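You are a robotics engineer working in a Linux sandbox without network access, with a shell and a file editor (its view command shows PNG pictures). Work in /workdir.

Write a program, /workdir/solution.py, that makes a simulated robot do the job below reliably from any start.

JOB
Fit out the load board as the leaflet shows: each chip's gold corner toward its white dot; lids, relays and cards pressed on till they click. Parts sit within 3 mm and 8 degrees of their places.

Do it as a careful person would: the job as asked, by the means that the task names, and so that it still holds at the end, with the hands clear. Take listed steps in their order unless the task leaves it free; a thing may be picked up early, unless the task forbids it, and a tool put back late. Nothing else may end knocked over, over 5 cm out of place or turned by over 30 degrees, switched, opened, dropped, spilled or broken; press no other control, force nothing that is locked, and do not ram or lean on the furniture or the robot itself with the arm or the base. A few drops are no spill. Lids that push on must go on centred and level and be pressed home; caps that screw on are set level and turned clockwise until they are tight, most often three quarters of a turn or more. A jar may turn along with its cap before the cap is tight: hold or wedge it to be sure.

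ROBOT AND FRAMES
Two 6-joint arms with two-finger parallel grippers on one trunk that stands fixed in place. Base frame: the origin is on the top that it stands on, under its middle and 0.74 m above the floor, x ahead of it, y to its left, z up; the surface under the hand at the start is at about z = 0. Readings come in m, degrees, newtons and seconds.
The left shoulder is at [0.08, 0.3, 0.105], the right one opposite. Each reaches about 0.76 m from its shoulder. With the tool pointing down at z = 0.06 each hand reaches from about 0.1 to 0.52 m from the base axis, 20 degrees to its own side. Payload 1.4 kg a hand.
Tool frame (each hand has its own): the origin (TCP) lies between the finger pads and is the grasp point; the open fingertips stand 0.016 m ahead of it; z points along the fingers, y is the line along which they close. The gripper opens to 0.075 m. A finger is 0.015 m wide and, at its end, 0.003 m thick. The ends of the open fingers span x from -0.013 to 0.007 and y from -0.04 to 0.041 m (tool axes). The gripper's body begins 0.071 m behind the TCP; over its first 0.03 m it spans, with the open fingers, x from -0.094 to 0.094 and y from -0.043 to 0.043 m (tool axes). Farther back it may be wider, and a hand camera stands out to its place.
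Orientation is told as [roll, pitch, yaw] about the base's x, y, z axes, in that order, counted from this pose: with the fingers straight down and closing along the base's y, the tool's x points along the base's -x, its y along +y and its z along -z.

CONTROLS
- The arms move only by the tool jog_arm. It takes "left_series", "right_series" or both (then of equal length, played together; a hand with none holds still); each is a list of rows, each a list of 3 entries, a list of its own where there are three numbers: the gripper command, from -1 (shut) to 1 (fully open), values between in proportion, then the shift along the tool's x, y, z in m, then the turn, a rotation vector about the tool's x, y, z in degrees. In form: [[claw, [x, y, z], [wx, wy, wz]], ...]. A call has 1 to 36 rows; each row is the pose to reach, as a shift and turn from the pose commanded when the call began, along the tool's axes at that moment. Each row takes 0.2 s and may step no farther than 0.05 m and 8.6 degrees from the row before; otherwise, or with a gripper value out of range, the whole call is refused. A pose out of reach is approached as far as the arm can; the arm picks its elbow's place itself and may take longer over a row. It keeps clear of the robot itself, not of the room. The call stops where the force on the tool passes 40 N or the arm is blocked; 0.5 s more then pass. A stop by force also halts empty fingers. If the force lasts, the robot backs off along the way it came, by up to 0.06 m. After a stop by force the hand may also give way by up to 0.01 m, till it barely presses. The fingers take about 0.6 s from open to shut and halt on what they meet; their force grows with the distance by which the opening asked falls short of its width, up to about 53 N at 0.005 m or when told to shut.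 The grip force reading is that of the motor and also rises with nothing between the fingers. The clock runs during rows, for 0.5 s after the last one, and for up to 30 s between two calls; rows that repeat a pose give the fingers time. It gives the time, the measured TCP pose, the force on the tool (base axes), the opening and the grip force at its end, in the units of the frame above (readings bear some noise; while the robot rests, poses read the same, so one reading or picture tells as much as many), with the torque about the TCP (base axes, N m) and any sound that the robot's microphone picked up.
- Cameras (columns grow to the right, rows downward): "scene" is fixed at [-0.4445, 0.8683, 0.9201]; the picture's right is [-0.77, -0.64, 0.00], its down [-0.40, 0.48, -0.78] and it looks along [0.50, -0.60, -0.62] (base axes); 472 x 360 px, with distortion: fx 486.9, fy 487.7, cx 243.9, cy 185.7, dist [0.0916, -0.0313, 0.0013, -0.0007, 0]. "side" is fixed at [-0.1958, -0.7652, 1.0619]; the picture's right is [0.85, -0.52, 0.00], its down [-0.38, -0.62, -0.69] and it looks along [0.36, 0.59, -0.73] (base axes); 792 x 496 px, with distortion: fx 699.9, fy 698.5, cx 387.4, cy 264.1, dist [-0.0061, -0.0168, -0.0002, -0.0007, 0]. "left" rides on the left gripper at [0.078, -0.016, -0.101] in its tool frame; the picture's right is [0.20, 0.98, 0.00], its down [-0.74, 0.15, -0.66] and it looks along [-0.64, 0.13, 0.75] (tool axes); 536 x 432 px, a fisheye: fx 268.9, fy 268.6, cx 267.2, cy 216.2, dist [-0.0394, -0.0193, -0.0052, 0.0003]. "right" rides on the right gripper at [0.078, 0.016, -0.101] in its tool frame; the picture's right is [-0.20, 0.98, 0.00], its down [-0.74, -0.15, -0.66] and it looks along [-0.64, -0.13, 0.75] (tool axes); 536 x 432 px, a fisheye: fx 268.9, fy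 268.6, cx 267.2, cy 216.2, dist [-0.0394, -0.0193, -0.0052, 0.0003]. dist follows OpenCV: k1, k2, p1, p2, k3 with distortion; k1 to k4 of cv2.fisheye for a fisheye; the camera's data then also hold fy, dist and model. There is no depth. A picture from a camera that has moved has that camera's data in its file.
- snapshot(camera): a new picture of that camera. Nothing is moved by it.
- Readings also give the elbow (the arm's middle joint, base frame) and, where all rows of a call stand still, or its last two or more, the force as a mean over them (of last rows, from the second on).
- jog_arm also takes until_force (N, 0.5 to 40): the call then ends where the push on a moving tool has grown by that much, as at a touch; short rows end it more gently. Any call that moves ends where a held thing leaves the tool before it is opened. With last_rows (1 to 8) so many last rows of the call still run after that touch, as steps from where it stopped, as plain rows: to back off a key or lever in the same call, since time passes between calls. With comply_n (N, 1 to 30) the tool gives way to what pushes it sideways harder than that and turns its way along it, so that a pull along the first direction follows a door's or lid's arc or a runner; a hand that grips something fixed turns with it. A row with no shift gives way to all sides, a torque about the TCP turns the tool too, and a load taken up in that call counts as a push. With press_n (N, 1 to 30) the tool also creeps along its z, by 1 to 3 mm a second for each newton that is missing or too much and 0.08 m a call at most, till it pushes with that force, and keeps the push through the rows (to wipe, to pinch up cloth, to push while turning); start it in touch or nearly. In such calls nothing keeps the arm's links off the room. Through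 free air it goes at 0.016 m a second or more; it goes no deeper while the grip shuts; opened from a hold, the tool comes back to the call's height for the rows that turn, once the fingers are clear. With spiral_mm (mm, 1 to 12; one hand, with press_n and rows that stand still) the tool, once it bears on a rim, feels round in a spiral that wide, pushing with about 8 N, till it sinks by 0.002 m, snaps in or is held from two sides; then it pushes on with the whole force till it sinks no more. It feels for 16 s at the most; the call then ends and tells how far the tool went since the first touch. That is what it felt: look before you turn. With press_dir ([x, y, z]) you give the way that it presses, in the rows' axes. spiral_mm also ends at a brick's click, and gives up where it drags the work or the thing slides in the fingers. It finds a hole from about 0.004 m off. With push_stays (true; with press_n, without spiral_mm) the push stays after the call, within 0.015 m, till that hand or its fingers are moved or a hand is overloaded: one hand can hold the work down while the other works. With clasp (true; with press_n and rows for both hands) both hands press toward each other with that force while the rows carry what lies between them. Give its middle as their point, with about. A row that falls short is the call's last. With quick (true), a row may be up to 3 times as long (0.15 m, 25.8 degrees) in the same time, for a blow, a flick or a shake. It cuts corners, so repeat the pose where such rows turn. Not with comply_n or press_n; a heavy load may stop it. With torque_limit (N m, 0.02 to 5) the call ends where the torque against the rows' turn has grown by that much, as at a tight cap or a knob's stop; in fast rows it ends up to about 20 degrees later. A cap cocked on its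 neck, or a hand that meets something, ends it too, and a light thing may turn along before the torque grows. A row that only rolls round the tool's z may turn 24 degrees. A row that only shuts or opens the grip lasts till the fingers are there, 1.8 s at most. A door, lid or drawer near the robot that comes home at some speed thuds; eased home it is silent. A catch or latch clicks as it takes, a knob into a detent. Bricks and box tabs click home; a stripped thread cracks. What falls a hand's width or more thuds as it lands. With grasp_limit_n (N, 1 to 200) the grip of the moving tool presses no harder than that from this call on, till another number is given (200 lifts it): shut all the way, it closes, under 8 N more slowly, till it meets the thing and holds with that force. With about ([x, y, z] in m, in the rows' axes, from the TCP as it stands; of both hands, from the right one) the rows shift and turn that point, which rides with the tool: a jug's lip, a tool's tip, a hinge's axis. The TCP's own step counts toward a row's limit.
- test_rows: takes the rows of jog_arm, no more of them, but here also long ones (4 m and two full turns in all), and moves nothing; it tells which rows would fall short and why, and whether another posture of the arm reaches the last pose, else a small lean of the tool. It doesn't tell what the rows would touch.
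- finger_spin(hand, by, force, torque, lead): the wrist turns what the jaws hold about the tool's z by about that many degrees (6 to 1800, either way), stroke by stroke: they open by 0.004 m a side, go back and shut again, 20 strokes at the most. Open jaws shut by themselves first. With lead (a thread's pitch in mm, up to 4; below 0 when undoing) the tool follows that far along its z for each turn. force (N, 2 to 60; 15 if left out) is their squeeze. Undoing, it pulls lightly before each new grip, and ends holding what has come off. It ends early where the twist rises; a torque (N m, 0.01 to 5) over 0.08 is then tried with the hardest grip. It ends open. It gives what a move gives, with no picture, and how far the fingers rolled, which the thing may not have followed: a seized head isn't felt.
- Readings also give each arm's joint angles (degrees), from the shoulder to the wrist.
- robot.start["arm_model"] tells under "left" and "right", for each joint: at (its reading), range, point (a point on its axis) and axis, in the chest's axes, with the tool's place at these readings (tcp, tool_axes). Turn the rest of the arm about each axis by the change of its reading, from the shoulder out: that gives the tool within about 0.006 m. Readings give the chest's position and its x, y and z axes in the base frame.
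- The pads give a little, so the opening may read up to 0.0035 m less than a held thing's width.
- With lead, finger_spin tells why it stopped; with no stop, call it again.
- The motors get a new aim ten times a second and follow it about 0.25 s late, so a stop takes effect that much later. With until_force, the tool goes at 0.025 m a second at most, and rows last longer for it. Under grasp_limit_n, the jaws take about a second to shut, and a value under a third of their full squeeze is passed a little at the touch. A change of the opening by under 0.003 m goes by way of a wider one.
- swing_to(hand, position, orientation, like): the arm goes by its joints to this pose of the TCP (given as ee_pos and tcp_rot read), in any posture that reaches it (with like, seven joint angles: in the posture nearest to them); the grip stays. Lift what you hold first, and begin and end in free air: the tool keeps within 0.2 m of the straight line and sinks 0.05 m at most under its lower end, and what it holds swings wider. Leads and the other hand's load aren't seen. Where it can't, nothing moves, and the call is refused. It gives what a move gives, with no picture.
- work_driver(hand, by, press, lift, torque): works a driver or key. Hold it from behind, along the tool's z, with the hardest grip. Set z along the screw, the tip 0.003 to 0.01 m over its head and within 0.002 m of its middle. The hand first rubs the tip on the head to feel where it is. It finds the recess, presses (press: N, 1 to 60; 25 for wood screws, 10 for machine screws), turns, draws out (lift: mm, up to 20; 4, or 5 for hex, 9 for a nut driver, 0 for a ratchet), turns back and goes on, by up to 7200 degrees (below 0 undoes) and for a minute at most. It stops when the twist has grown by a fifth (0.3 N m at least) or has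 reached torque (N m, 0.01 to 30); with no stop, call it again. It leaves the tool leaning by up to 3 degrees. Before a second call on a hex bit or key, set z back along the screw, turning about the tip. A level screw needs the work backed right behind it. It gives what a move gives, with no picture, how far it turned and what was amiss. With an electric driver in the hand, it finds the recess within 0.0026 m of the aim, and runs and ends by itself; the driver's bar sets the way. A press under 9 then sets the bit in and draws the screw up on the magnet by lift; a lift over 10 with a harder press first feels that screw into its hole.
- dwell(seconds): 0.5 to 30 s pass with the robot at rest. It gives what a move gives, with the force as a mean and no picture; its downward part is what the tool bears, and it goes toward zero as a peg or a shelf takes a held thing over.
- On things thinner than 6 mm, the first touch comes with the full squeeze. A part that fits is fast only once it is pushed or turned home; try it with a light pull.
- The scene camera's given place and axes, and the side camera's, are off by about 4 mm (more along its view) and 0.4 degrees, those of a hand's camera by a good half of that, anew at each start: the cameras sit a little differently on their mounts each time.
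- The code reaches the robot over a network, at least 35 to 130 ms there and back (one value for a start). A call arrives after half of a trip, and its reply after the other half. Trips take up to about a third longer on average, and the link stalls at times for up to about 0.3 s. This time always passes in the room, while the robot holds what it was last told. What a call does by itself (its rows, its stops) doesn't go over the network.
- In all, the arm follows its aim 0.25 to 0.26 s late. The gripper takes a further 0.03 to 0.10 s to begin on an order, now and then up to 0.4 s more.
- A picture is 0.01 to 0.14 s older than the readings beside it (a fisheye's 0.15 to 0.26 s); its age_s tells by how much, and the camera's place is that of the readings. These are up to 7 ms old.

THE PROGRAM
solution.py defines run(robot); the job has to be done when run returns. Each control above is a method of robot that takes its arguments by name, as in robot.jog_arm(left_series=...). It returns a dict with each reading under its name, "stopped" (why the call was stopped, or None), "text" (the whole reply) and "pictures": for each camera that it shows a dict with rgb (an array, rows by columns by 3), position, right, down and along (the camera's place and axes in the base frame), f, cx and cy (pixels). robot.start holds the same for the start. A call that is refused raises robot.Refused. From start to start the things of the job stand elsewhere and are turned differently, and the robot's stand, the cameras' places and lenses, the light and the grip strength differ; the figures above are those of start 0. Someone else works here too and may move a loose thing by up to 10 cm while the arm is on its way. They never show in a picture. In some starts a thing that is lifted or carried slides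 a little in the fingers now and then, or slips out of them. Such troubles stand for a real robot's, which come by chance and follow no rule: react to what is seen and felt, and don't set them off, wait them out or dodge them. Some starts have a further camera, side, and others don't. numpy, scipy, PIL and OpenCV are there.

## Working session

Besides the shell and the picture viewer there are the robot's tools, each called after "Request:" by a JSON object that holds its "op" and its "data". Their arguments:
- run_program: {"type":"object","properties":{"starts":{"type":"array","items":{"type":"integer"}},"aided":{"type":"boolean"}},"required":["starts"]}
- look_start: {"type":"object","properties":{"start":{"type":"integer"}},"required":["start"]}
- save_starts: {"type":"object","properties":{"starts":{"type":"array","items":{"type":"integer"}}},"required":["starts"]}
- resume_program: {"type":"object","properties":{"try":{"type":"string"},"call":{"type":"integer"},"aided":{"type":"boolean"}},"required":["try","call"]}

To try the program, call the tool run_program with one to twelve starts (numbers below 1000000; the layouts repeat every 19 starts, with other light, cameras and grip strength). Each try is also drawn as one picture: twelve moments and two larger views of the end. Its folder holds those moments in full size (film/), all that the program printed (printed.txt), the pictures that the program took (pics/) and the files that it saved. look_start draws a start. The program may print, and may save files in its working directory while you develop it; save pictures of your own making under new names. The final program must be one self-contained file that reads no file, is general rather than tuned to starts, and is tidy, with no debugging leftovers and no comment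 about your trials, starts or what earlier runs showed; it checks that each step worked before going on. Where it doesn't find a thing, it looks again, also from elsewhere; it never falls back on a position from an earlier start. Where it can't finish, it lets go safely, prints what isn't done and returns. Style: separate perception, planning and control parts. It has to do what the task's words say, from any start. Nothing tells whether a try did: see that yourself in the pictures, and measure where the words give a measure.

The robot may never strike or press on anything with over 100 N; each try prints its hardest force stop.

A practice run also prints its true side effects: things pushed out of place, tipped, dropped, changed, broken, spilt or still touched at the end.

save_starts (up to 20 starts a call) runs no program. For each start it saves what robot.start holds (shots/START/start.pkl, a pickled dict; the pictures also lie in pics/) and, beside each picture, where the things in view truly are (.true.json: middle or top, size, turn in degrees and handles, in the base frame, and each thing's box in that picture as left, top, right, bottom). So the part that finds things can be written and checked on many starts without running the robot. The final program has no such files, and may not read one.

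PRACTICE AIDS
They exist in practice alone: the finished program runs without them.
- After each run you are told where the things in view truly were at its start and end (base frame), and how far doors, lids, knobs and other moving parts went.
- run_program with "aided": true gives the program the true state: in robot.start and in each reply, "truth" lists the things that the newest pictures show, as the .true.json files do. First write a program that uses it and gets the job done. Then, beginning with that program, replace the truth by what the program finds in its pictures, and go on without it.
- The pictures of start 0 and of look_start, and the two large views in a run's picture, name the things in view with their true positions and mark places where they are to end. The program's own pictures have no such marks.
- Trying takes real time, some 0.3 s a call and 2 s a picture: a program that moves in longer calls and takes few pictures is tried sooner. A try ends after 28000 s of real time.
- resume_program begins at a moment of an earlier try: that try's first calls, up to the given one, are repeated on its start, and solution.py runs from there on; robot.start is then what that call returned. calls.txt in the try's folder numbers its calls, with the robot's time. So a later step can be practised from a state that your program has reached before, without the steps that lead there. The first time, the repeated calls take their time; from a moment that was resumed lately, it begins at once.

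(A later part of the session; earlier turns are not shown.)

View /workdir/v/sv.png

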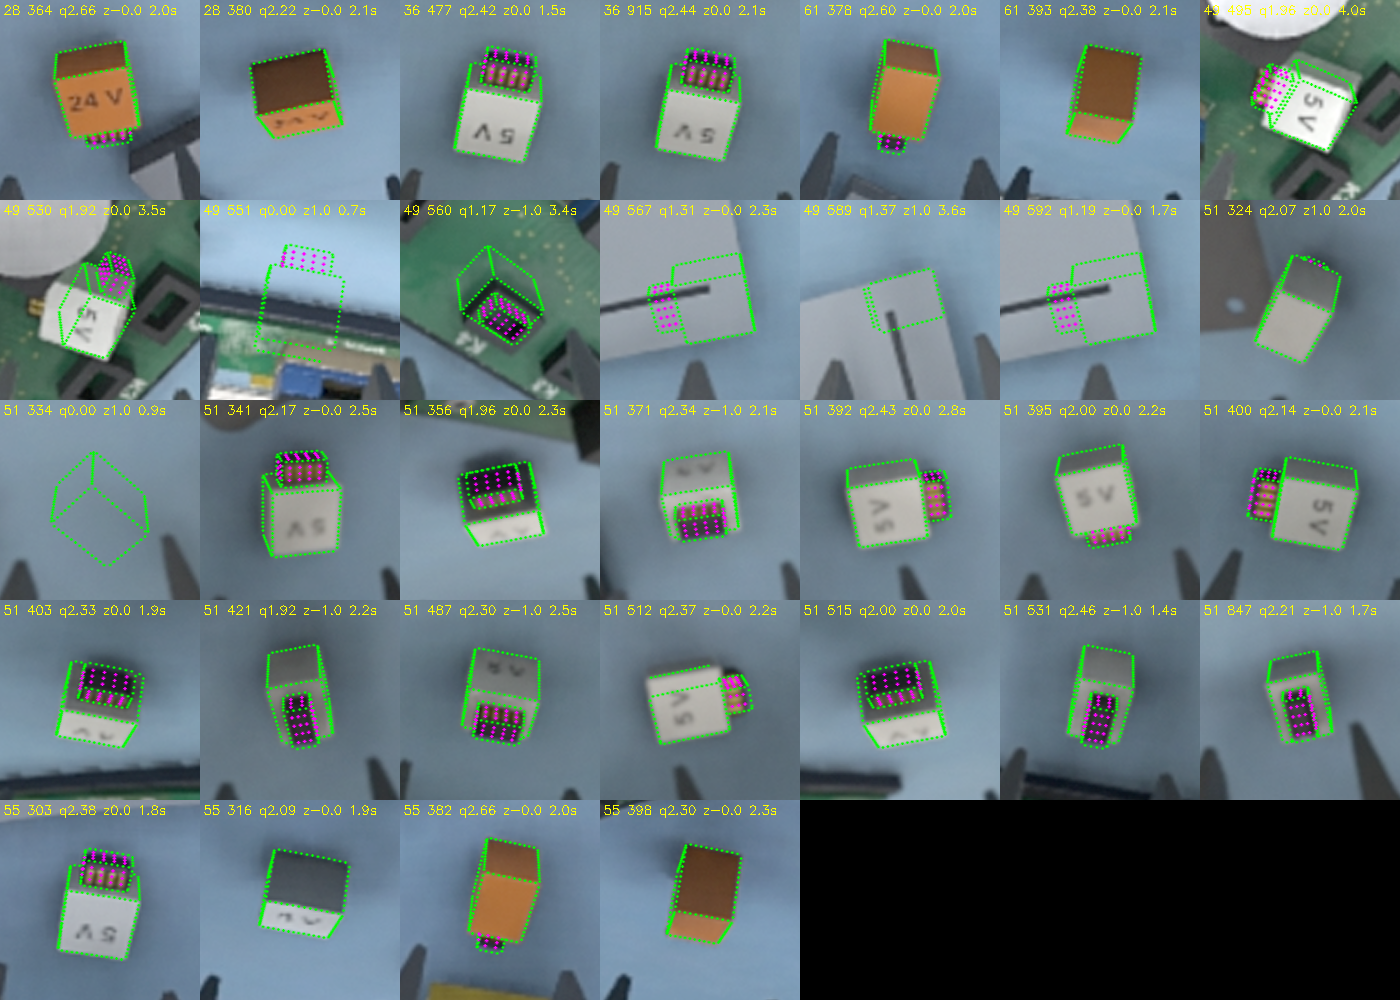

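```bash
cd /workdir; wc -l src/*.py; cat src/m_handling.py
```

```text
   213 src/a_geometry.py
    74 src/b_robot.py
   220 src/c_kit.py
   175 src/d_view.py
   132 src/e_calibration.py
   116 src/f_search.py
   360 src/g_finder.py
   128 src/h_terrain.py
   147 src/i_motion.py
   315 src/j_grasps.py
   103 src/j_touches.py
   162 src/k_arm.py
   267 src/l_survey.py
   356 src/m_handling.py
   154 src/n_job.py
  2922 total
from l_survey import *


# ======================================================================================================================
# Control: taking a part, setting it down and seating it
# ======================================================================================================================

DOWN = np.array([0.0, 0.0, -1.0])
CLICK = "heard: snap"
PRESS_STEP, PRESS_STEPS, DRAG_FORCE = 4.0, 7, 4.5
ENTERED = 2.8
LIGHT_GRIP, FULL_GRIP = 2.5, 200.0


class Lost(Exception):
    """A part is not where it was thought to be."""


def press_till_click(arm, point, floor):
    """Pushes down at a point, harder and harder, till a catch takes or the tool sinks under a floor; tells whether it took."""
    for _ in range(PRESS_STEPS):
        if CLICK in arm.sounds or arm.tool[2, 3] < floor:
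            break
        arm.push(point, PRESS_STEP * DOWN)
        log('   press', arm.tool[:3, 3], arm.reply[arm.hand + '_wrist_force'], CLICK in arm.sounds)  #D
    return CLICK in arm.sounds


class Errand:
    """Work of one hand on one part."""

    def __init__(self, cell, part, hand):
        self.cell, self.part, self.kind, self.hand, self.arm = cell, part, part.kind, hand, cell.arms[hand]
        self.view, self.aim = None, self.arm.tool

    @property
    def dropped(self):
        return False

    def travel(self, tool):
        self.cell.travel(self.hand, self.cell.calibration.joints(self.hand, tool))

    def rise(self, height):
        """Lifts the tool straight up, as far as the arm reaches."""
        def reaches(tool):
            joints = self.cell.calibration.joints(self.hand, tool)
            return min(joint_margin(joints), robot_clearance(self.hand, joints, np.vstack([BODY_SKIN, fingers]))) > 0

        fingers = finger_skin(self.arm.opening)
        tools = [shift(z=step) @ self.arm.tool for step in np.linspace(height, 0, 8)]
        self.arm.straight(next(filter(reaches, tools), tools[-1]))

    def give_up(self):
        self.arm.relax()
        self.rise(np.clip(70 - self.arm.tool[2, 3], 10, 40))

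    def let_go(self):
        self.arm.rest()

    def inspect(self, tool, opening):
        """Looks at the part from close by; tells whether it lies about as it was thought to."""
        self.arm.set_opening(opening)
        self.travel(tool)
        self.view, before = self.arm.look(), self.part.pose
        match = look_closely(self.kind, self.view, before, self.cell.things(self.part))
        log(' inspect', match.quality, tw(invert(before) @ match.pose) if match.pose is not None else '')  #D
        show('inspect ' + self.kind.name, self.view, (self.kind.shape, before if match.pose is None else match.pose, self.cell.things(self.part), False))  #D
        if match.quality < FAIR_MATCH:
            raise Lost(f"the {self.kind.name} is not where it was seen")
        self.part.pose = match.pose
        return norm(match.pose[:3, 3] - before[:3, 3]) < 8 and angle_between(match.pose, before) < 6


class Touching(Errand):
    """Presses on a part or drags it with the fingertips."""

    def __init__(self, cell, part, touch):
        super().__init__(cell, part, touch.hand)
        self.touch = touch

    def drag(self):
        before, way, self.aim = self.part.middle, self.touch.way, self.touch.tool
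        self.part.detours += 1
        if not self.inspect(shift(z=LIFT + 10) @ self.touch.tool, self.touch.opening):
            return
        tool = pose(position=self.part.middle - before) @ self.touch.tool
        self.arm.straight(shift(z=12) @ tool, shift(z=5) @ tool)
        self.arm.settle(shift(z=5) @ tool, 1.2)
        self.arm.straight(shift(z=-3) @ tool, step=3, free=False)
        log(' touched', tw(invert(tool) @ self.arm.tool), self.arm.reply[self.hand + '_wrist_force'])  #D
        self.part.pose = pose(position=self.draw(tool, way) * unit(way)) @ self.part.pose
        self.arm.relax()
        self.rise(LIFT + 10)

    def draw(self, start, way):
        """Bears lightly on the part and pulls as hard as it takes to move it along a way; tells how far it went."""
        done, pull = 0.0, 2.0
        while done < norm(way) - 3 and pull < 2 * DRAG_FORCE:
            tool = pose(position=min(done + 14, norm(way) + 2) * unit(way)) @ start
            lead = self.arm.deflection(apply(self.arm.tool, (0, 0, TIP_INNER[2])), DRAG_FORCE * DOWN + pull * unit(way))
            self.arm.follow([self.cell.calibration.joints(self.hand, tool) + lead], free=False)
            before, done = done, (self.arm.tool - start)[:3, 3] @ unit(way)
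            pull += 1.0 * (done < before + 8)
            log(' dragged', done, pull, (self.arm.tool - start)[:3, 3], way, self.arm.reply[self.hand + '_wrist_force'])  #D
        return done

    def press(self):
        """Presses a part home; tells whether it clicked."""
        tool = self.touch.tool
        self.arm.set_opening(self.touch.opening)
        self.travel(shift(z=LIFT) @ tool)
        self.view = self.arm.look()
        board = locate_board(self.view, self.cell.board, self.cell.things()[1:])
        tool = (self.cell.board if board is None else board) @ invert(self.cell.board) @ tool
        self.arm.straight(shift(z=14) @ tool)
        self.arm.settle(shift(z=14) @ tool, 0.8)
        self.arm.sounds = ""
        self.arm.straight(shift(z=-3) @ tool, step=3, free=False)
        clicked = press_till_click(self.arm, apply(self.arm.tool, (0, 0, TIP_INNER[2])), tool[2, 3] - 5)
        self.arm.relax()
        self.rise(LIFT + 10)
        return clicked


class Handling(Errand):
    """Takes a part and brings it to its seat or to a place on the way."""

    def __init__(self, cell, part, move):
        super().__init__(cell, part, move.hand)
        self.move, self.grip, self.width = move, move.grip.frame, move.grip.hold.width
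        self.board, self.origin, self.gripping = cell.board, part.pose, False

    @property
    def held(self):
        """The part's pose while it is in the hand."""
        return self.arm.tool @ invert(self.grip)

    @property
    def holding(self):
        return self.gripping and self.arm.opening > self.width - 5

    @property
    def dropped(self):
        return self.gripping and not self.holding

    def check_hold(self):
        self.part.pose = self.held
        if not self.holding:
            raise Lost(f"the {self.kind.name} slipped out of the fingers")

    def carry(self, place):
        """Takes the part through free air to a pose."""
        load = apply(invert(self.grip), self.kind.shape.outline())
        self.cell.travel(self.hand, self.cell.calibration.joints(self.hand, place @ self.grip), load, self.part)
        self.check_hold()

    def approach(self):
        self.aim = self.part.pose @ self.move.skew @ self.grip
        return self.inspect(look_pose(self.aim), self.move.opening)

    def take(self):
        place = self.part.pose @ self.move.skew
        self.origin = place
        tool, rise = place @ self.grip, rise_over(self.cell.terrain(self.part), self.kind, place)
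        self.arm.straight(shift(z=14) @ tool, shift(z=7) @ tool, shift(z=3) @ tool, shift(z=1) @ tool)
        self.arm.settle(tool, 0.8)
        log(' down', tw(invert(tool) @ self.arm.tool))  #D
        if self.arm.tool[2, 3] > tool[2, 3] + 3.5 or norm(self.arm.tool[:3, 3] - tool[:3, 3]) > 5:
            raise Stopped("the fingers met something")
        self.arm.set_opening(0)
        log(' closed', self.arm.opening, tw(invert(tool) @ self.arm.tool))  #D
        if not -4.5 < self.arm.opening - self.width < 2.5 + angle_between(self.move.skew, np.eye(4)) / 3:
            raise Stopped("the fingers missed the part")
        slide = to_twist(invert(tool) @ self.arm.tool) * (1, 0, 1, 0, 1, 0)
        self.grip, self.gripping = self.grip @ from_twist(slide), True
        self.rise(rise + 6)
        self.check_hold()

    def sight_held(self, swung=False):
        """Takes a picture and learns from it how the part sits in the fingers."""
        self.view = self.arm.look()
        keep('held', (self.kind, self.view, self.held))  #D
        others = [(BOARD, self.board)] + self.cell.seated_things(self.board)
        match = locate_held(self.kind, self.view, self.held, others, swung)
        log('  held', match.quality, 0, tw(invert(self.arm.tool @ pose(position=PAD_MIDDLE)) @ match.pose @ invert(self.held) @ self.arm.tool @ pose(position=PAD_MIDDLE)))  #D
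        if match.quality > POOR_MATCH:
            self.grip = invert(match.pose) @ self.arm.tool

    def release(self, rise):
        self.arm.relax()
        self.part.pose, self.gripping = self.held, False
        self.arm.set_opening(self.arm.opening + RELEASE_GAP + 1)
        self.rise(rise)

    def set_down(self, place):
        rise, self.aim = rise_over(self.cell.terrain(self.part), self.kind, place), place @ self.grip
        self.carry(shift(z=rise) @ place)
        self.sight_held()
        show('stage ' + self.kind.name, self.view, (self.kind.shape, self.held, (), True))  #D
        self.arm.straight(shift(z=9) @ place @ self.grip)
        self.arm.settle(shift(z=9) @ place @ self.grip, 2, 1)
        self.arm.straight(shift(z=-4) @ place @ self.grip, step=3, free=False)
        log(' set down', tw(invert(place) @ self.held), (self.held - place)[:3, 3])  #D
        self.check_hold()
        if self.held[2, 3] - place[2, 3] > 7:
            self.cell.felt.append((self.kind.shape, place))
            raise Stopped("the spot is taken")
        self.release(rise + 10)
        self.part.pose = settled(self.kind, pose(position=(self.part.pose - place)[:3, 3] * (1, 1, 0)) @ place)

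    def swivel(self):
        """Turns a card in a light grip till it hangs straight from the fingers, with its foot against a wall."""
        cost, wall = best_wall(self.cell.spaces(self.part)[self.hand], self.kind, self.grip)
        log('  wall', cost, None if wall is None else wall[:3, 3])  #D
        if wall is None:
            raise Stopped("there is no room to stand the card up")
        start = swivel_way(self.board @ wall, self.grip, [0])[0]
        self.carry(shift(z=LIFT + 4) @ start @ invert(self.grip))
        self.sight_held()
        self.sight_board()
        show('before swivel', self.view, (self.kind.shape, self.held, (), True), (BOARD, self.board, self.cell.seated_things(self.board) + [(self.kind.shape, self.held)], False), z=1.6)  #D
        shares, away, tilt = np.linspace(0, 1, 12), (self.board @ wall)[:3, 1], abs(tilt_of(self.grip))
        way = swivel_way(self.board @ wall, self.grip, shares)
        self.arm.straight(pose(position=8 * away - 2 * DOWN) @ way[0])
        self.arm.set_opening(0, grasp_limit_n=LIGHT_GRIP)
        log('  loosened', self.offset(wall), self.arm.opening, self.arm.reply[self.hand + '_grip_force'])  #D
        try:
            self.arm.straight(*[pose(position=-4 * away + (7 - 10 * share) * DOWN) @ tool
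                                for tool, share in zip(way, shares)], free=False)
            log('  swung', (self.arm.tool - way[-1])[:3, 3], self.arm.opening, self.arm.reply[self.hand + '_grip_force'])  #D
            self.arm.relax()
        finally:
            self.arm.set_opening(0, grasp_limit_n=FULL_GRIP)
        self.grip = swivelled(self.grip)
        self.arm.straight(*[pose(position=5 * away - height * DOWN) @ self.arm.tool for height in (4, 20)])
        self.sight_held(swung=True)
        log('  tilt', tilt_of(self.grip), apply(self.grip, PAD_MIDDLE), 'true', truth(self.arm.robot, self.kind))  #D
        show('after swivel', self.view, (self.kind.shape, self.held, (), True), z=2.5)  #D
        self.check_hold()
        if abs(tilt_of(self.grip)) > tilt / 2:
            self.cell.mishaps[self.hand].append(start)

    def sight_board(self):
        """Learns from the last picture where the board is, as this hand sees it."""
        board = locate_board(self.view, self.board, self.cell.seated_things(self.board) + [(self.kind.shape, self.held)])
        log('  board', None if board is None else tw(invert(self.board) @ board))  #D
        self.board = self.board if board is None else board

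    def offset(self, seat):
        """Where the held part is, from its seat, in the board's axes."""
        return (invert(self.board) @ self.held - seat)[:3, 3]

    def over(self, seat, height):
        """The tool's pose with the part at a height over its seat."""
        return self.board @ shift(z=height) @ seat @ self.grip

    def line_up(self, seat, height):
        """Brings the part to a height right over its seat, as seen in pictures of both."""
        for looks in range(1, 5):
            self.sight_held()
            self.sight_board()
            others = self.cell.seated_things(self.board) + [(self.kind.shape, self.held)]  #D
            show('seat ' + self.kind.name, self.view, (self.kind.shape, self.held, (), True), (BOARD, self.board, others, False), z=1.6)  #D
            tool = self.over(seat, height)
            space = self.cell.spaces(self.part)[self.hand]
            if not space.admits(space.joints(self.over(seat, 0)), self.width):
                raise Stopped("the part has turned in the fingers")
            before = norm(self.offset(seat)[:2])
            for _ in range(3):
                if norm(self.offset(seat)[:2]) > 0.45 or angle_between(self.arm.tool, tool) > 1 or self.offset(seat)[2] > height + 2:
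                    self.arm.straight(shift(z=4) @ tool, tool)
                    log('  now', self.offset(seat), angle_between(self.arm.tool, tool))  #D
            self.check_hold()
            if looks > 1 and before < 1.5:
                break

    def lies_under(self, seat, height):
        """Whether the part has clicked, or is in line with its seat and less than a height over it."""
        offset = self.offset(seat)
        return CLICK in self.arm.sounds or (offset[2] < height and norm(offset[:2]) < 3.5)

    def push_till_under(self, seat, height, steps):
        for _ in range(steps):
            if not self.lies_under(seat, height):
                self.arm.push(self.held[:3, 3], PRESS_STEP * DOWN)
                log('  pushed', self.offset(seat), self.arm.reply[self.hand + '_wrist_force'])  #D

    def push_home(self, seat):
        """Pushes a part that has entered its seat all the way in; tells whether it got there."""
        self.arm.straight(self.over(seat, -3), step=6, free=False)
        log('  home', self.offset(seat), self.arm.reply[self.hand + '_wrist_force'])  #D
        if self.kind.clicks:
            return press_till_click(self.arm, self.held[:3, 3], self.over(seat, -3)[2, 3])
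        self.push_till_under(seat, 1.2, 3)
        return self.lies_under(seat, 3)

    def insert(self, seat, entry):
        """Lowers the part into its seat, feeling for the way past the rim or pins if need be; tells whether it is home."""
        self.arm.sounds = ""
        self.arm.straight(self.over(seat, max(-2, entry - 9)), step=3, free=False)
        log('  in', self.offset(seat), entry, self.arm.reply[self.hand + '_wrist_force'])  #D
        self.push_till_under(seat, entry - ENTERED, 1)
        if self.lies_under(seat, entry - ENTERED) and self.push_home(seat):
            return True
        self.check_hold()
        self.arm.relax()
        self.arm.feel_round(DOWN, 5, 3)
        log('  spiral', self.offset(seat), self.arm.reply[self.hand + '_wrist_force'])  #D
        self.check_hold()
        return self.lies_under(seat, entry - ENTERED / 2) and self.push_home(seat)

    def seat(self, step):
        """Puts the part in its seat and lets go; tells whether it clicked."""
        seat = invert(self.cell.board) @ self.move.goal
        entry = self.kind.entry - step.seat[2, 3]
        for _ in range(3):
            if self.kind in CARDS and abs(tilt_of(self.grip)) > SLIGHT_TILT:
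                self.swivel()
        self.aim = self.move.goal @ self.grip
        self.carry(self.board @ shift(z=entry + 12) @ seat)
        for attempt in range(3):
            self.line_up(seat, entry + 2.5)
            if self.insert(seat, entry):
                break
            self.arm.relax()
            if self.kind.clicks and attempt and self.lies_under(seat, entry - ENTERED):
                break
            self.arm.straight(self.over(seat, entry + 8))
        else:
            raise Stopped("the part does not go in")
        self.release(entry + 24)
        log('  released', (invert(self.board) @ self.part.pose - seat)[:3, 3], CLICK in self.arm.sounds)  #D
        self.part.pose = self.cell.board @ seat
        return CLICK in self.arm.sounds

    def give_up(self):
        """Leaves the part in a safe place and takes the hand away."""
        if self.gripping:
            self.part.pose = self.held
        if not self.holding:
            if self.arm.opening > 3:
                self.arm.set_opening(max(self.move.opening, self.arm.opening))
            super().give_up()
            return
        self.arm.relax()
        self.rise(max(0, rise_over(self.cell.terrain(self.part), self.kind, self.held)))
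        place = refuge(self.cell.spaces(self.part)[self.hand], self.kind, self.move.grip._replace(frame=self.grip),
                       self.cell.free_spots(self.part))
        self.set_down(self.origin if place is None else place)

    def let_go(self):
        """Lowers the part straight down onto whatever is there, and opens the fingers."""
        if self.holding:
            gap = self.cell.terrain(self.part).clearance(apply(self.held, self.kind.shape.outline()), 0)
            self.arm.straight(shift(z=-gap - 3) @ self.arm.tool, free=False)
            self.release(LIFT)
```

```bash
cd /workdir; cat src/n_job.py; cat src/c_kit.py
```

```text
from m_handling import *


# ======================================================================================================================
# Control: the job
# ======================================================================================================================

MOVES_PER_STEP, HUNTS_PER_STEP = 14, 2


class Job:
    """Works through the leaflet's steps."""

    def __init__(self, robot):
        self.cell = Cell(robot)
        self.survey = Survey(self.cell)

    def spaces(self, without):
        return {hand: space for hand, space in self.cell.spaces(without).items() if hand in self.cell.hands}

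    def choose(self, step):
        """The part to go for next, and the move or drag to make with it."""
        cell = self.cell
        planners = {part: Planner(self.spaces(part), step.kind, part.pose, cell.board @ step.seat)
                    for part in cell.loose if part.kind is step.kind}
        for part in sorted(planners, key=lambda part: planners[part].promise() - part.detours):
            action = plan_action(planners[part], cell.free_spots(part)[max(0, part.detours - 3):], cell.tray, part.detours)
            if action:
                return part, action
        return None, None

    def confirm(self, step, view):
        """Whether a step's part shows in its seat, in this picture or else in one from elsewhere."""
        seated = [other for other in self.cell.seated.values() if other is not step]
        if sits_in_seat(step, view, self.cell.board, seated):
            return True
        return any(sits_in_seat(step, other, self.cell.board, seated)
                   for other in self.survey.overlook(apply(self.cell.board @ step.seat, flat_offsets(40, 20)), 2))

    def press_home(self, step, part):
        """Presses on a part that stands in its seat; tells whether it clicked."""
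        for _ in range(2):
            touch = plan_press(self.spaces(part), step.kind, part.pose)
            log(' top press', touch and (touch.hand, touch.cost))  #D
            if touch and Touching(self.cell, part, touch).press():
                return True
        return False

    def record(self, step, part):
        self.cell.loose.remove(part)
        self.cell.seated[step.name] = step

    def bring(self, step, errand):
        """Makes one move with a part."""
        part, move = errand.part, errand.move
        if not errand.approach():
            return
        errand.take()
        if not move.final:
            errand.set_down(move.goal)
            part.detours += 1
            return
        clicked = errand.seat(step) or (step.kind.clicks and self.press_home(step, part))
        if clicked: sits_in_seat(step, errand.arm.look(), self.cell.board, list(self.cell.seated.values()))  #D
        if not clicked and not self.confirm(step, errand.arm.look()):
            raise Lost(f"the {step.kind.name} does not sit in its seat")
        self.record(step, part)

    def adopt(self, step):
        """Takes a step as done if its part has been found in its seat."""
        for part in self.cell.loose:
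            if part.kind is step.kind and in_place(step.kind, part.pose, self.cell.board @ step.seat):
                log('ADOPT', step.name)  #D
                if step.kind.clicks:
                    self.press_home(step, part)
                self.record(step, part)
                return True
        return False

    def advance(self, step):
        """Makes the next move toward a step, and recovers if it goes wrong; tells whether there was a move to make."""
        part, action = self.choose(step)
        if part is None:
            log('NO PLAN', [p.middle for p in self.cell.loose if p.kind is step.kind])  #D
            return False
        log(step.name, 'at', part.middle.round(), action.hand, round(action.cost, 1), 'DRAG %s' % action.way if isinstance(action, Touch) else ('final' if action.final else 'stage %s' % action.goal[:3, 3].round(), round(lean_of(part.pose @ action.skew @ action.grip.frame)), round(lean_of(action.goal @ action.grip.frame)), action.grip.hold.width, action.opening))  #D
        errand = (Touching if isinstance(action, Touch) else Handling)(self.cell, part, action)
        try:
            if isinstance(action, Touch):
                errand.drag()
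            else:
                self.bring(step, errand)
        except Exception as trouble:
            log('TROUBLE', why(trouble), truth(errand.arm.robot, step.kind))  #D
            self.recover(errand, trouble)
        return True

    def recover(self, errand, trouble):
        """Clears the hand, and looks for the part if it is no longer known where it is."""
        lost = False
        for way_out in (errand.give_up, errand.give_up, errand.let_go, errand.give_up):
            lost = lost or isinstance(trouble, Lost) or errand.dropped
            if not lost:
                self.cell.mishaps[errand.hand].append(errand.aim)
            try:
                way_out()
                break
            except Exception as further:
                log('TROUBLE again', why(further))  #D
                trouble = further
        if lost:
            self.survey.seek(errand.part, errand.arm.look())

    def do(self, step):
        """Works on a step till it is done. With no move to make, it looks afresh for the parts."""
        hunts = 0
        for _ in range(MOVES_PER_STEP):
            try:
                if step.name in self.cell.seated or self.adopt(step) or hunts > HUNTS_PER_STEP:
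                    break
                if not self.advance(step):
                    hunts += 1
                    if hunts <= HUNTS_PER_STEP:
                        self.survey.hunt_afresh(step.kind)
            except Exception as trouble:
                log('TROUBLE outside', why(trouble))  #D
                print(f"{step.name}: {trouble}")

    def work(self):
        if self.cell.board is None:
            self.survey.run()
            checkpoint(self, 'survey')  #D
        for step in STEPS * 2:
            if step.name not in self.cell.seated and (step.base is None or step.base in self.cell.seated):
                self.do(step)
                checkpoint(self, str(STEPS.index(step)), step)  #D

    def finish(self):
        """Takes the hands out of the way, and tells what is left undone."""
        try:
            self.cell.park()
        except Stopped as trouble:
            print(f"The arms could not be parked: {trouble}")
        undone = [step.name for step in STEPS if step.name not in self.cell.seated]
        print("Not done: " + ", ".join(undone) if undone else "The board is fitted out.")


def run(robot):
    job = Job(robot)
    try:
        job.work()
    except Exception as trouble:
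        print(f"The job had to be broken off: {trouble}")
    job.finish()
from b_robot import *


# ======================================================================================================================
# The kit and the leaflet's steps
# ======================================================================================================================
# The board's frame lies in the middle of its top, x away from the robot. A part's frame lies in the middle of its
# underside and is parallel to the board's when the part is seated.

BOARD_SIZE, BASE_SIZE = np.array([123.5, 249.5]), np.array([133.3, 261.0])
BOARD_TOP, TRAY_TOP = 14.3, 14.0
SITE_X, SITES_Y, PIN_Y, PIN_TOP = -26.0, (44.0, -44.0), 22.0, 30.0
SOCKET_X, SOCKETS_Y, SOCKET_TOP = 40.0, (57.0, 19.0, -19.0, -57.0), 8.3
SLOTS_Y, SLOT_TOP, SLOT_SIDE = (108.0, -108.0), 11.5, 5.95
HANDLE_MIDDLE, CARD_LEAN, PLUG_LENGTH = 41.7, 82.3, 8.4
TRAY_SLOTS = ((74, 42), (74, -42))
TRAY_HOLES = ((26, 60), (26, -60))
TRAY_POCKETS = ((-72, 60), (-72, 20), (-72, -20), (-72, -60))
TRAY_PEDESTALS, PEDESTAL_TOP = ((-18, 24), (-18, -24)), 22.0


def board_shape():
    shape = Shape(3.0)
    shape.solid(0, 0, *BOARD_SIZE, -3.6, 0)
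    shape.rectangle(0, 0, 0, *BOARD_SIZE)
    shape.solid(0, 0, *BASE_SIZE, -BOARD_TOP, -3.6)
    shape.rectangle(0, 0, -3.6, *BASE_SIZE)
    for y in SITES_Y:
        shape.rectangle(SITE_X, y, 0, 22.1, 22.1)
        shape.rectangle(SITE_X, y, 0, 44.6, 58.8, drawn=True)
        shape.circle(SITE_X - 28, y + 25.1, 0, 3.1)
        for side in (-1, 1):
            shape.rod(SITE_X, y + side * PIN_Y, 2.5, 0, PIN_TOP)
    for y in SOCKETS_Y:
        shape.box(SOCKET_X, y, 17.95, 22.8, 0, SOCKET_TOP)
        shape.rectangle(SOCKET_X, y, SOCKET_TOP, 8.6, 14.85)
    for y in SLOTS_Y:
        shape.box(0, y, 67.7, 2 * SLOT_SIDE, 0, SLOT_TOP)
        shape.rectangle(0, y, SLOT_TOP, 56.7, 3.0)
    return shape


def tray_shape():
    shape = Shape(3.5)
    shape.box(0, 0, 183.6, 163.6, 0, TRAY_TOP)
    for x, y in TRAY_SLOTS:
        shape.rectangle(x, y, TRAY_TOP, 2.6, 58)
    for x, y in TRAY_HOLES:
        shape.circle(x, y, TRAY_TOP, 9.7)
    for x, y in TRAY_POCKETS:
        shape.rectangle(x, y, TRAY_TOP, 9.5, 15.5)
    for x, y in TRAY_PEDESTALS:
        shape.solid(x, y, 16, 16, TRAY_TOP, PEDESTAL_TOP - 0.5)
    return shape


def with_pin_holes(shape, top):
    for side in (-1, 1):
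        shape.circle(0, side * PIN_Y, top, 2.8)
    return shape


def block_shape():
    shape = Shape(1.8)
    shape.box(0, 0, 41.75, 55.9, 0.15, 9.8)
    shape.box(0, 0, 19.75, 19.75, 9.8, 16.55)
    return with_pin_holes(shape, 9.8)


def nest_shape():
    shape, (wide, long, top, floor, pocket, mouth, channel) = Shape(1.8), (20.93, 27.93, 12.8, 3.66, 13.95, 15.74, 10.92)
    shape.solid(0, 0, 2 * wide, 2 * long, 0.3, floor)
    shape.rectangle(0, 0, 0.3, 2 * wide, 2 * long)
    shape.rectangle(0, 0, floor, 21.5, 21.5)
    for side in (-1, 1):
        shape.solid(0, side * (long + pocket + 1) / 2, 2 * wide, long - pocket - 1, 0.3, top)
        rim, foot = ([(wide, channel), (inner, channel), (inner, inner), (-inner, inner), (-inner, channel), (-wide, channel)]
                     for inner in (mouth, pocket))
        shape.loop([(x, side * y, top) for x, y in [(wide, long), *rim, (-wide, long)]])
        for start, end in zip(foot, foot[1:]):
            shape.line((start[0], side * start[1], floor), (end[0], side * end[1], floor))
        shape.line((side * wide, -channel, floor), (side * wide, channel, floor))
        for end in (-1, 1):
            shape.solid(end * (pocket + wide) / 2, side * (channel + long) / 2, wide - pocket, long - channel, 0.3, top)
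            shape.line((end * wide, side * long, 0.3), (end * wide, side * long, top))
            shape.line((end * wide, side * channel, floor), (end * wide, side * channel, top))
    return with_pin_holes(shape, top)


def chip_shape():
    shape = Shape(1.5)
    for size, bottom, top, edge in ((26.9, 0, 1.5, 0), (25.55, 1.5, 5, 5)):
        shape.solid(0, 0, size, size, bottom, top)
        shape.rectangle(0, 0, edge, size, size)
    shape.rectangle(4.0, -1.4, 5, 8.5, 19.4)
    shape.line((-1.05, 12.7, 5), (-12.7, 1.05, 5))
    return shape


def lid_shape():
    shape = Shape(1.8)
    shape.box(0, 0, 41.8, 56.0, 0.3, 8.7)
    shape.circle(0, 0, 8.7, 9.33)
    return with_pin_holes(shape, 8.7)


def sink_shape():
    shape = Shape(1.5)
    shape.cylinder(0, 0, 16.05, 11.9, 28)
    shape.rod(0, 0, 8.5, 0, 11.9)
    return shape


def relay_shape():
    shape = Shape(1.5)
    shape.box(0, 0, 15.6, 20.6, PLUG_LENGTH, 29.8)
    shape.box(0, 0, 7.6, 13.6, 0, PLUG_LENGTH)
    shape.plug = np.vstack([lattice((-3.8, 3.8), (-4.5, -1.5, 1.5, 4.5), (2, 4, 6)), lattice((-1.6, 1.6), (-6.8, 6.8), (2, 4, 6)),
                            lattice((-1.8, 0, 1.8), (-4.5, -1.5, 1.5, 4.5), [0])])
    return shape


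def card_shape():
    shape = Shape(1.8)
    shape.box(0, 0, 55.9, 10.5, 36.35, 47)
    shape.box(0, 0, 56, 1.6, 0, 36.35)
    for x, y in lattice((-12.1, 12.1), (-1.5, 1.5)):
        shape.box(x, y, 12.8, 1.35, 16.8, 28)
        rim = np.vstack([lattice((-1, 1), [0], (-0.7, 0, 0.7)), lattice(np.linspace(-0.7, 0.7, 5), [0], (-1, 1))])
        shape.inlay(rim * (8.0, 0, 7.4) + (x, 0.55 * y, 22.4), rim * (5.0, 0, 4.0) + (x, 1.47 * y, 22.4))
    return shape


def finger_shape():
    """The outlines of the open fingers, in the tool frame."""
    shape = Shape(3.0)
    for side in (-1, 1):
        for ends in ((TIP_INNER, TIP_OUTER), (TIP_OUTER, KNUCKLE), (KNUCKLE, FINGER_SHOULDER), (TIP_BACK, FINGER_BACK),
                     (TIP_INNER, FINGER_FRONT)):
            shape.line(*finger_points(ends, side, FULL_OPENING))
    return shape


BOARD, TRAY, FINGERS = board_shape(), tray_shape(), finger_shape()

# A way to hold a part: the jaws close along its y turned by heading, on two faces of that width and length that reach
# from bottom to top. Of two ways, the one with the lower cost is preferred.
Hold = namedtuple("Hold", "heading width length bottom top cost")

# symmetry: how many turns about z leave the part the same. lies: the ways it may lie on the table, likeliest first.
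# homes: its places on the tray. entry: the height over the board at which it meets its seat's rim or pins.
# bore: the radius of a hole through its middle.
Kind = namedtuple("Kind", "name colour shape symmetry lies homes holds entry clicks bore", defaults=(0.0,))
Step = namedtuple("Step", "name kind seat base")

UPRIGHT, OVERTURNED, ON_SIDE, ON_END = np.eye(4), turn_x(180), turn_y(90), turn_x(90)
ROUND = 12


def plate(name, colour, shape, top, clicks):
    return Kind(name, colour, shape, 2, (UPRIGHT, OVERTURNED, ON_SIDE, ON_END), (),
                (Hold(0, 56, 42, 0, top, 0.0), Hold(90, 42, 56, 0, top, 0.2)), PIN_TOP, clicks)


def relay(colour):
    return Kind(colour + " relay", colour, relay_shape(), 2, (UPRIGHT, ON_SIDE, ON_END, OVERTURNED),
                tuple(shift(x, y, 6) for x, y in TRAY_POCKETS),
                (Hold(0, 21, 16, 8, 30, 0.0), Hold(90, 16, 21, 8, 30, 0.0)), SOCKET_TOP, True)


def card(colour):
    return Kind(colour + " card", colour + " or brass", card_shape(), 2, (turn_x(CARD_LEAN), OVERTURNED, ON_SIDE),
                tuple(shift(x, y, 4.5) @ turn_z(90) for x, y in TRAY_SLOTS),
                (Hold(90, 56, 10.5, 36.4, 47, 0.0), Hold(0, 10.5, 56, 36.4, 47, 4.0)), SLOT_TOP, True)


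BLOCK = plate("contact block", "tan", block_shape(), 10, False)
NEST = plate("chip nest", "blue", nest_shape(), 13, False)._replace(holds=(Hold(0, 56, 42, 0, 13, 0.0),))
LID = plate("socket lid", "black", lid_shape(), 9, True)._replace(bore=9.3)
CHIP = Kind("chip", "black or gold", chip_shape(), 1, (UPRIGHT, OVERTURNED),
            tuple(shift(x, y, PEDESTAL_TOP) @ turn_z(heading) for x, y in TRAY_PEDESTALS for heading in (0, 90, 180, 270)),
            (Hold(0, 27, 27, -2.5, 5, 0.0), Hold(90, 27, 27, -2.5, 5, 0.0)), 23.0, False)
SINK = Kind("heat sink", "white", sink_shape(), ROUND, (UPRIGHT, OVERTURNED, ON_SIDE),
            tuple(shift(x, y, 4) for x, y in TRAY_HOLES),
            tuple(Hold(heading, 32, 8, 12, 28, 0.0) for heading in range(0, 180, 30)), 32.0, False)
ORANGE_RELAY, WHITE_RELAY = relay("orange"), relay("white")
CARDS = (card("red"), card("yellow"))


def leaflet_steps():
    """The steps in the leaflet's order; a step's base is the step that it builds on."""
    steps, below = [], (None, None)
    for kind, height in ((BLOCK, 0.0), (NEST, 10.0), (CHIP, 16.8), (LID, 23.0), (SINK, 22.0)):
        names = [f"{kind.name} on site {number}" for number in (1, 2)]
        steps += [Step(name, kind, shift(SITE_X, y, height), base) for name, y, base in zip(names, SITES_Y, below)]
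        below = names
    for number, (kind, y) in enumerate(zip((ORANGE_RELAY, WHITE_RELAY, ORANGE_RELAY, ORANGE_RELAY), SOCKETS_Y), 1):
        steps.append(Step(f"{kind.name} in K{number}", kind, shift(SOCKET_X, y, 0.3), None))
    for number, (kind, y) in enumerate(zip(CARDS, SLOTS_Y), 1):
        steps.append(Step(f"{kind.name} in J{number}", kind, shift(0, y, 1.5), None))
    return steps


STEPS = leaflet_steps()
KINDS = list({step.kind.name: step.kind for step in STEPS}.values())


def is_small(kind):
    return kind.shape.radius() < 28


def twins(kind):
    """The turns that leave a part the same."""
    return [turn_z(360 * index / kind.symmetry) for index in range(kind.symmetry)]


def resting(kind, turn, x, y, floor=0.0):
    """The pose of a part that lies turned in this way with its middle over a spot."""
    place = turn @ pose(position=-kind.shape.middle())
    return shift(x, y, floor + 0.15 - apply(place, kind.shape.vertices())[:, 2].min()) @ place
```

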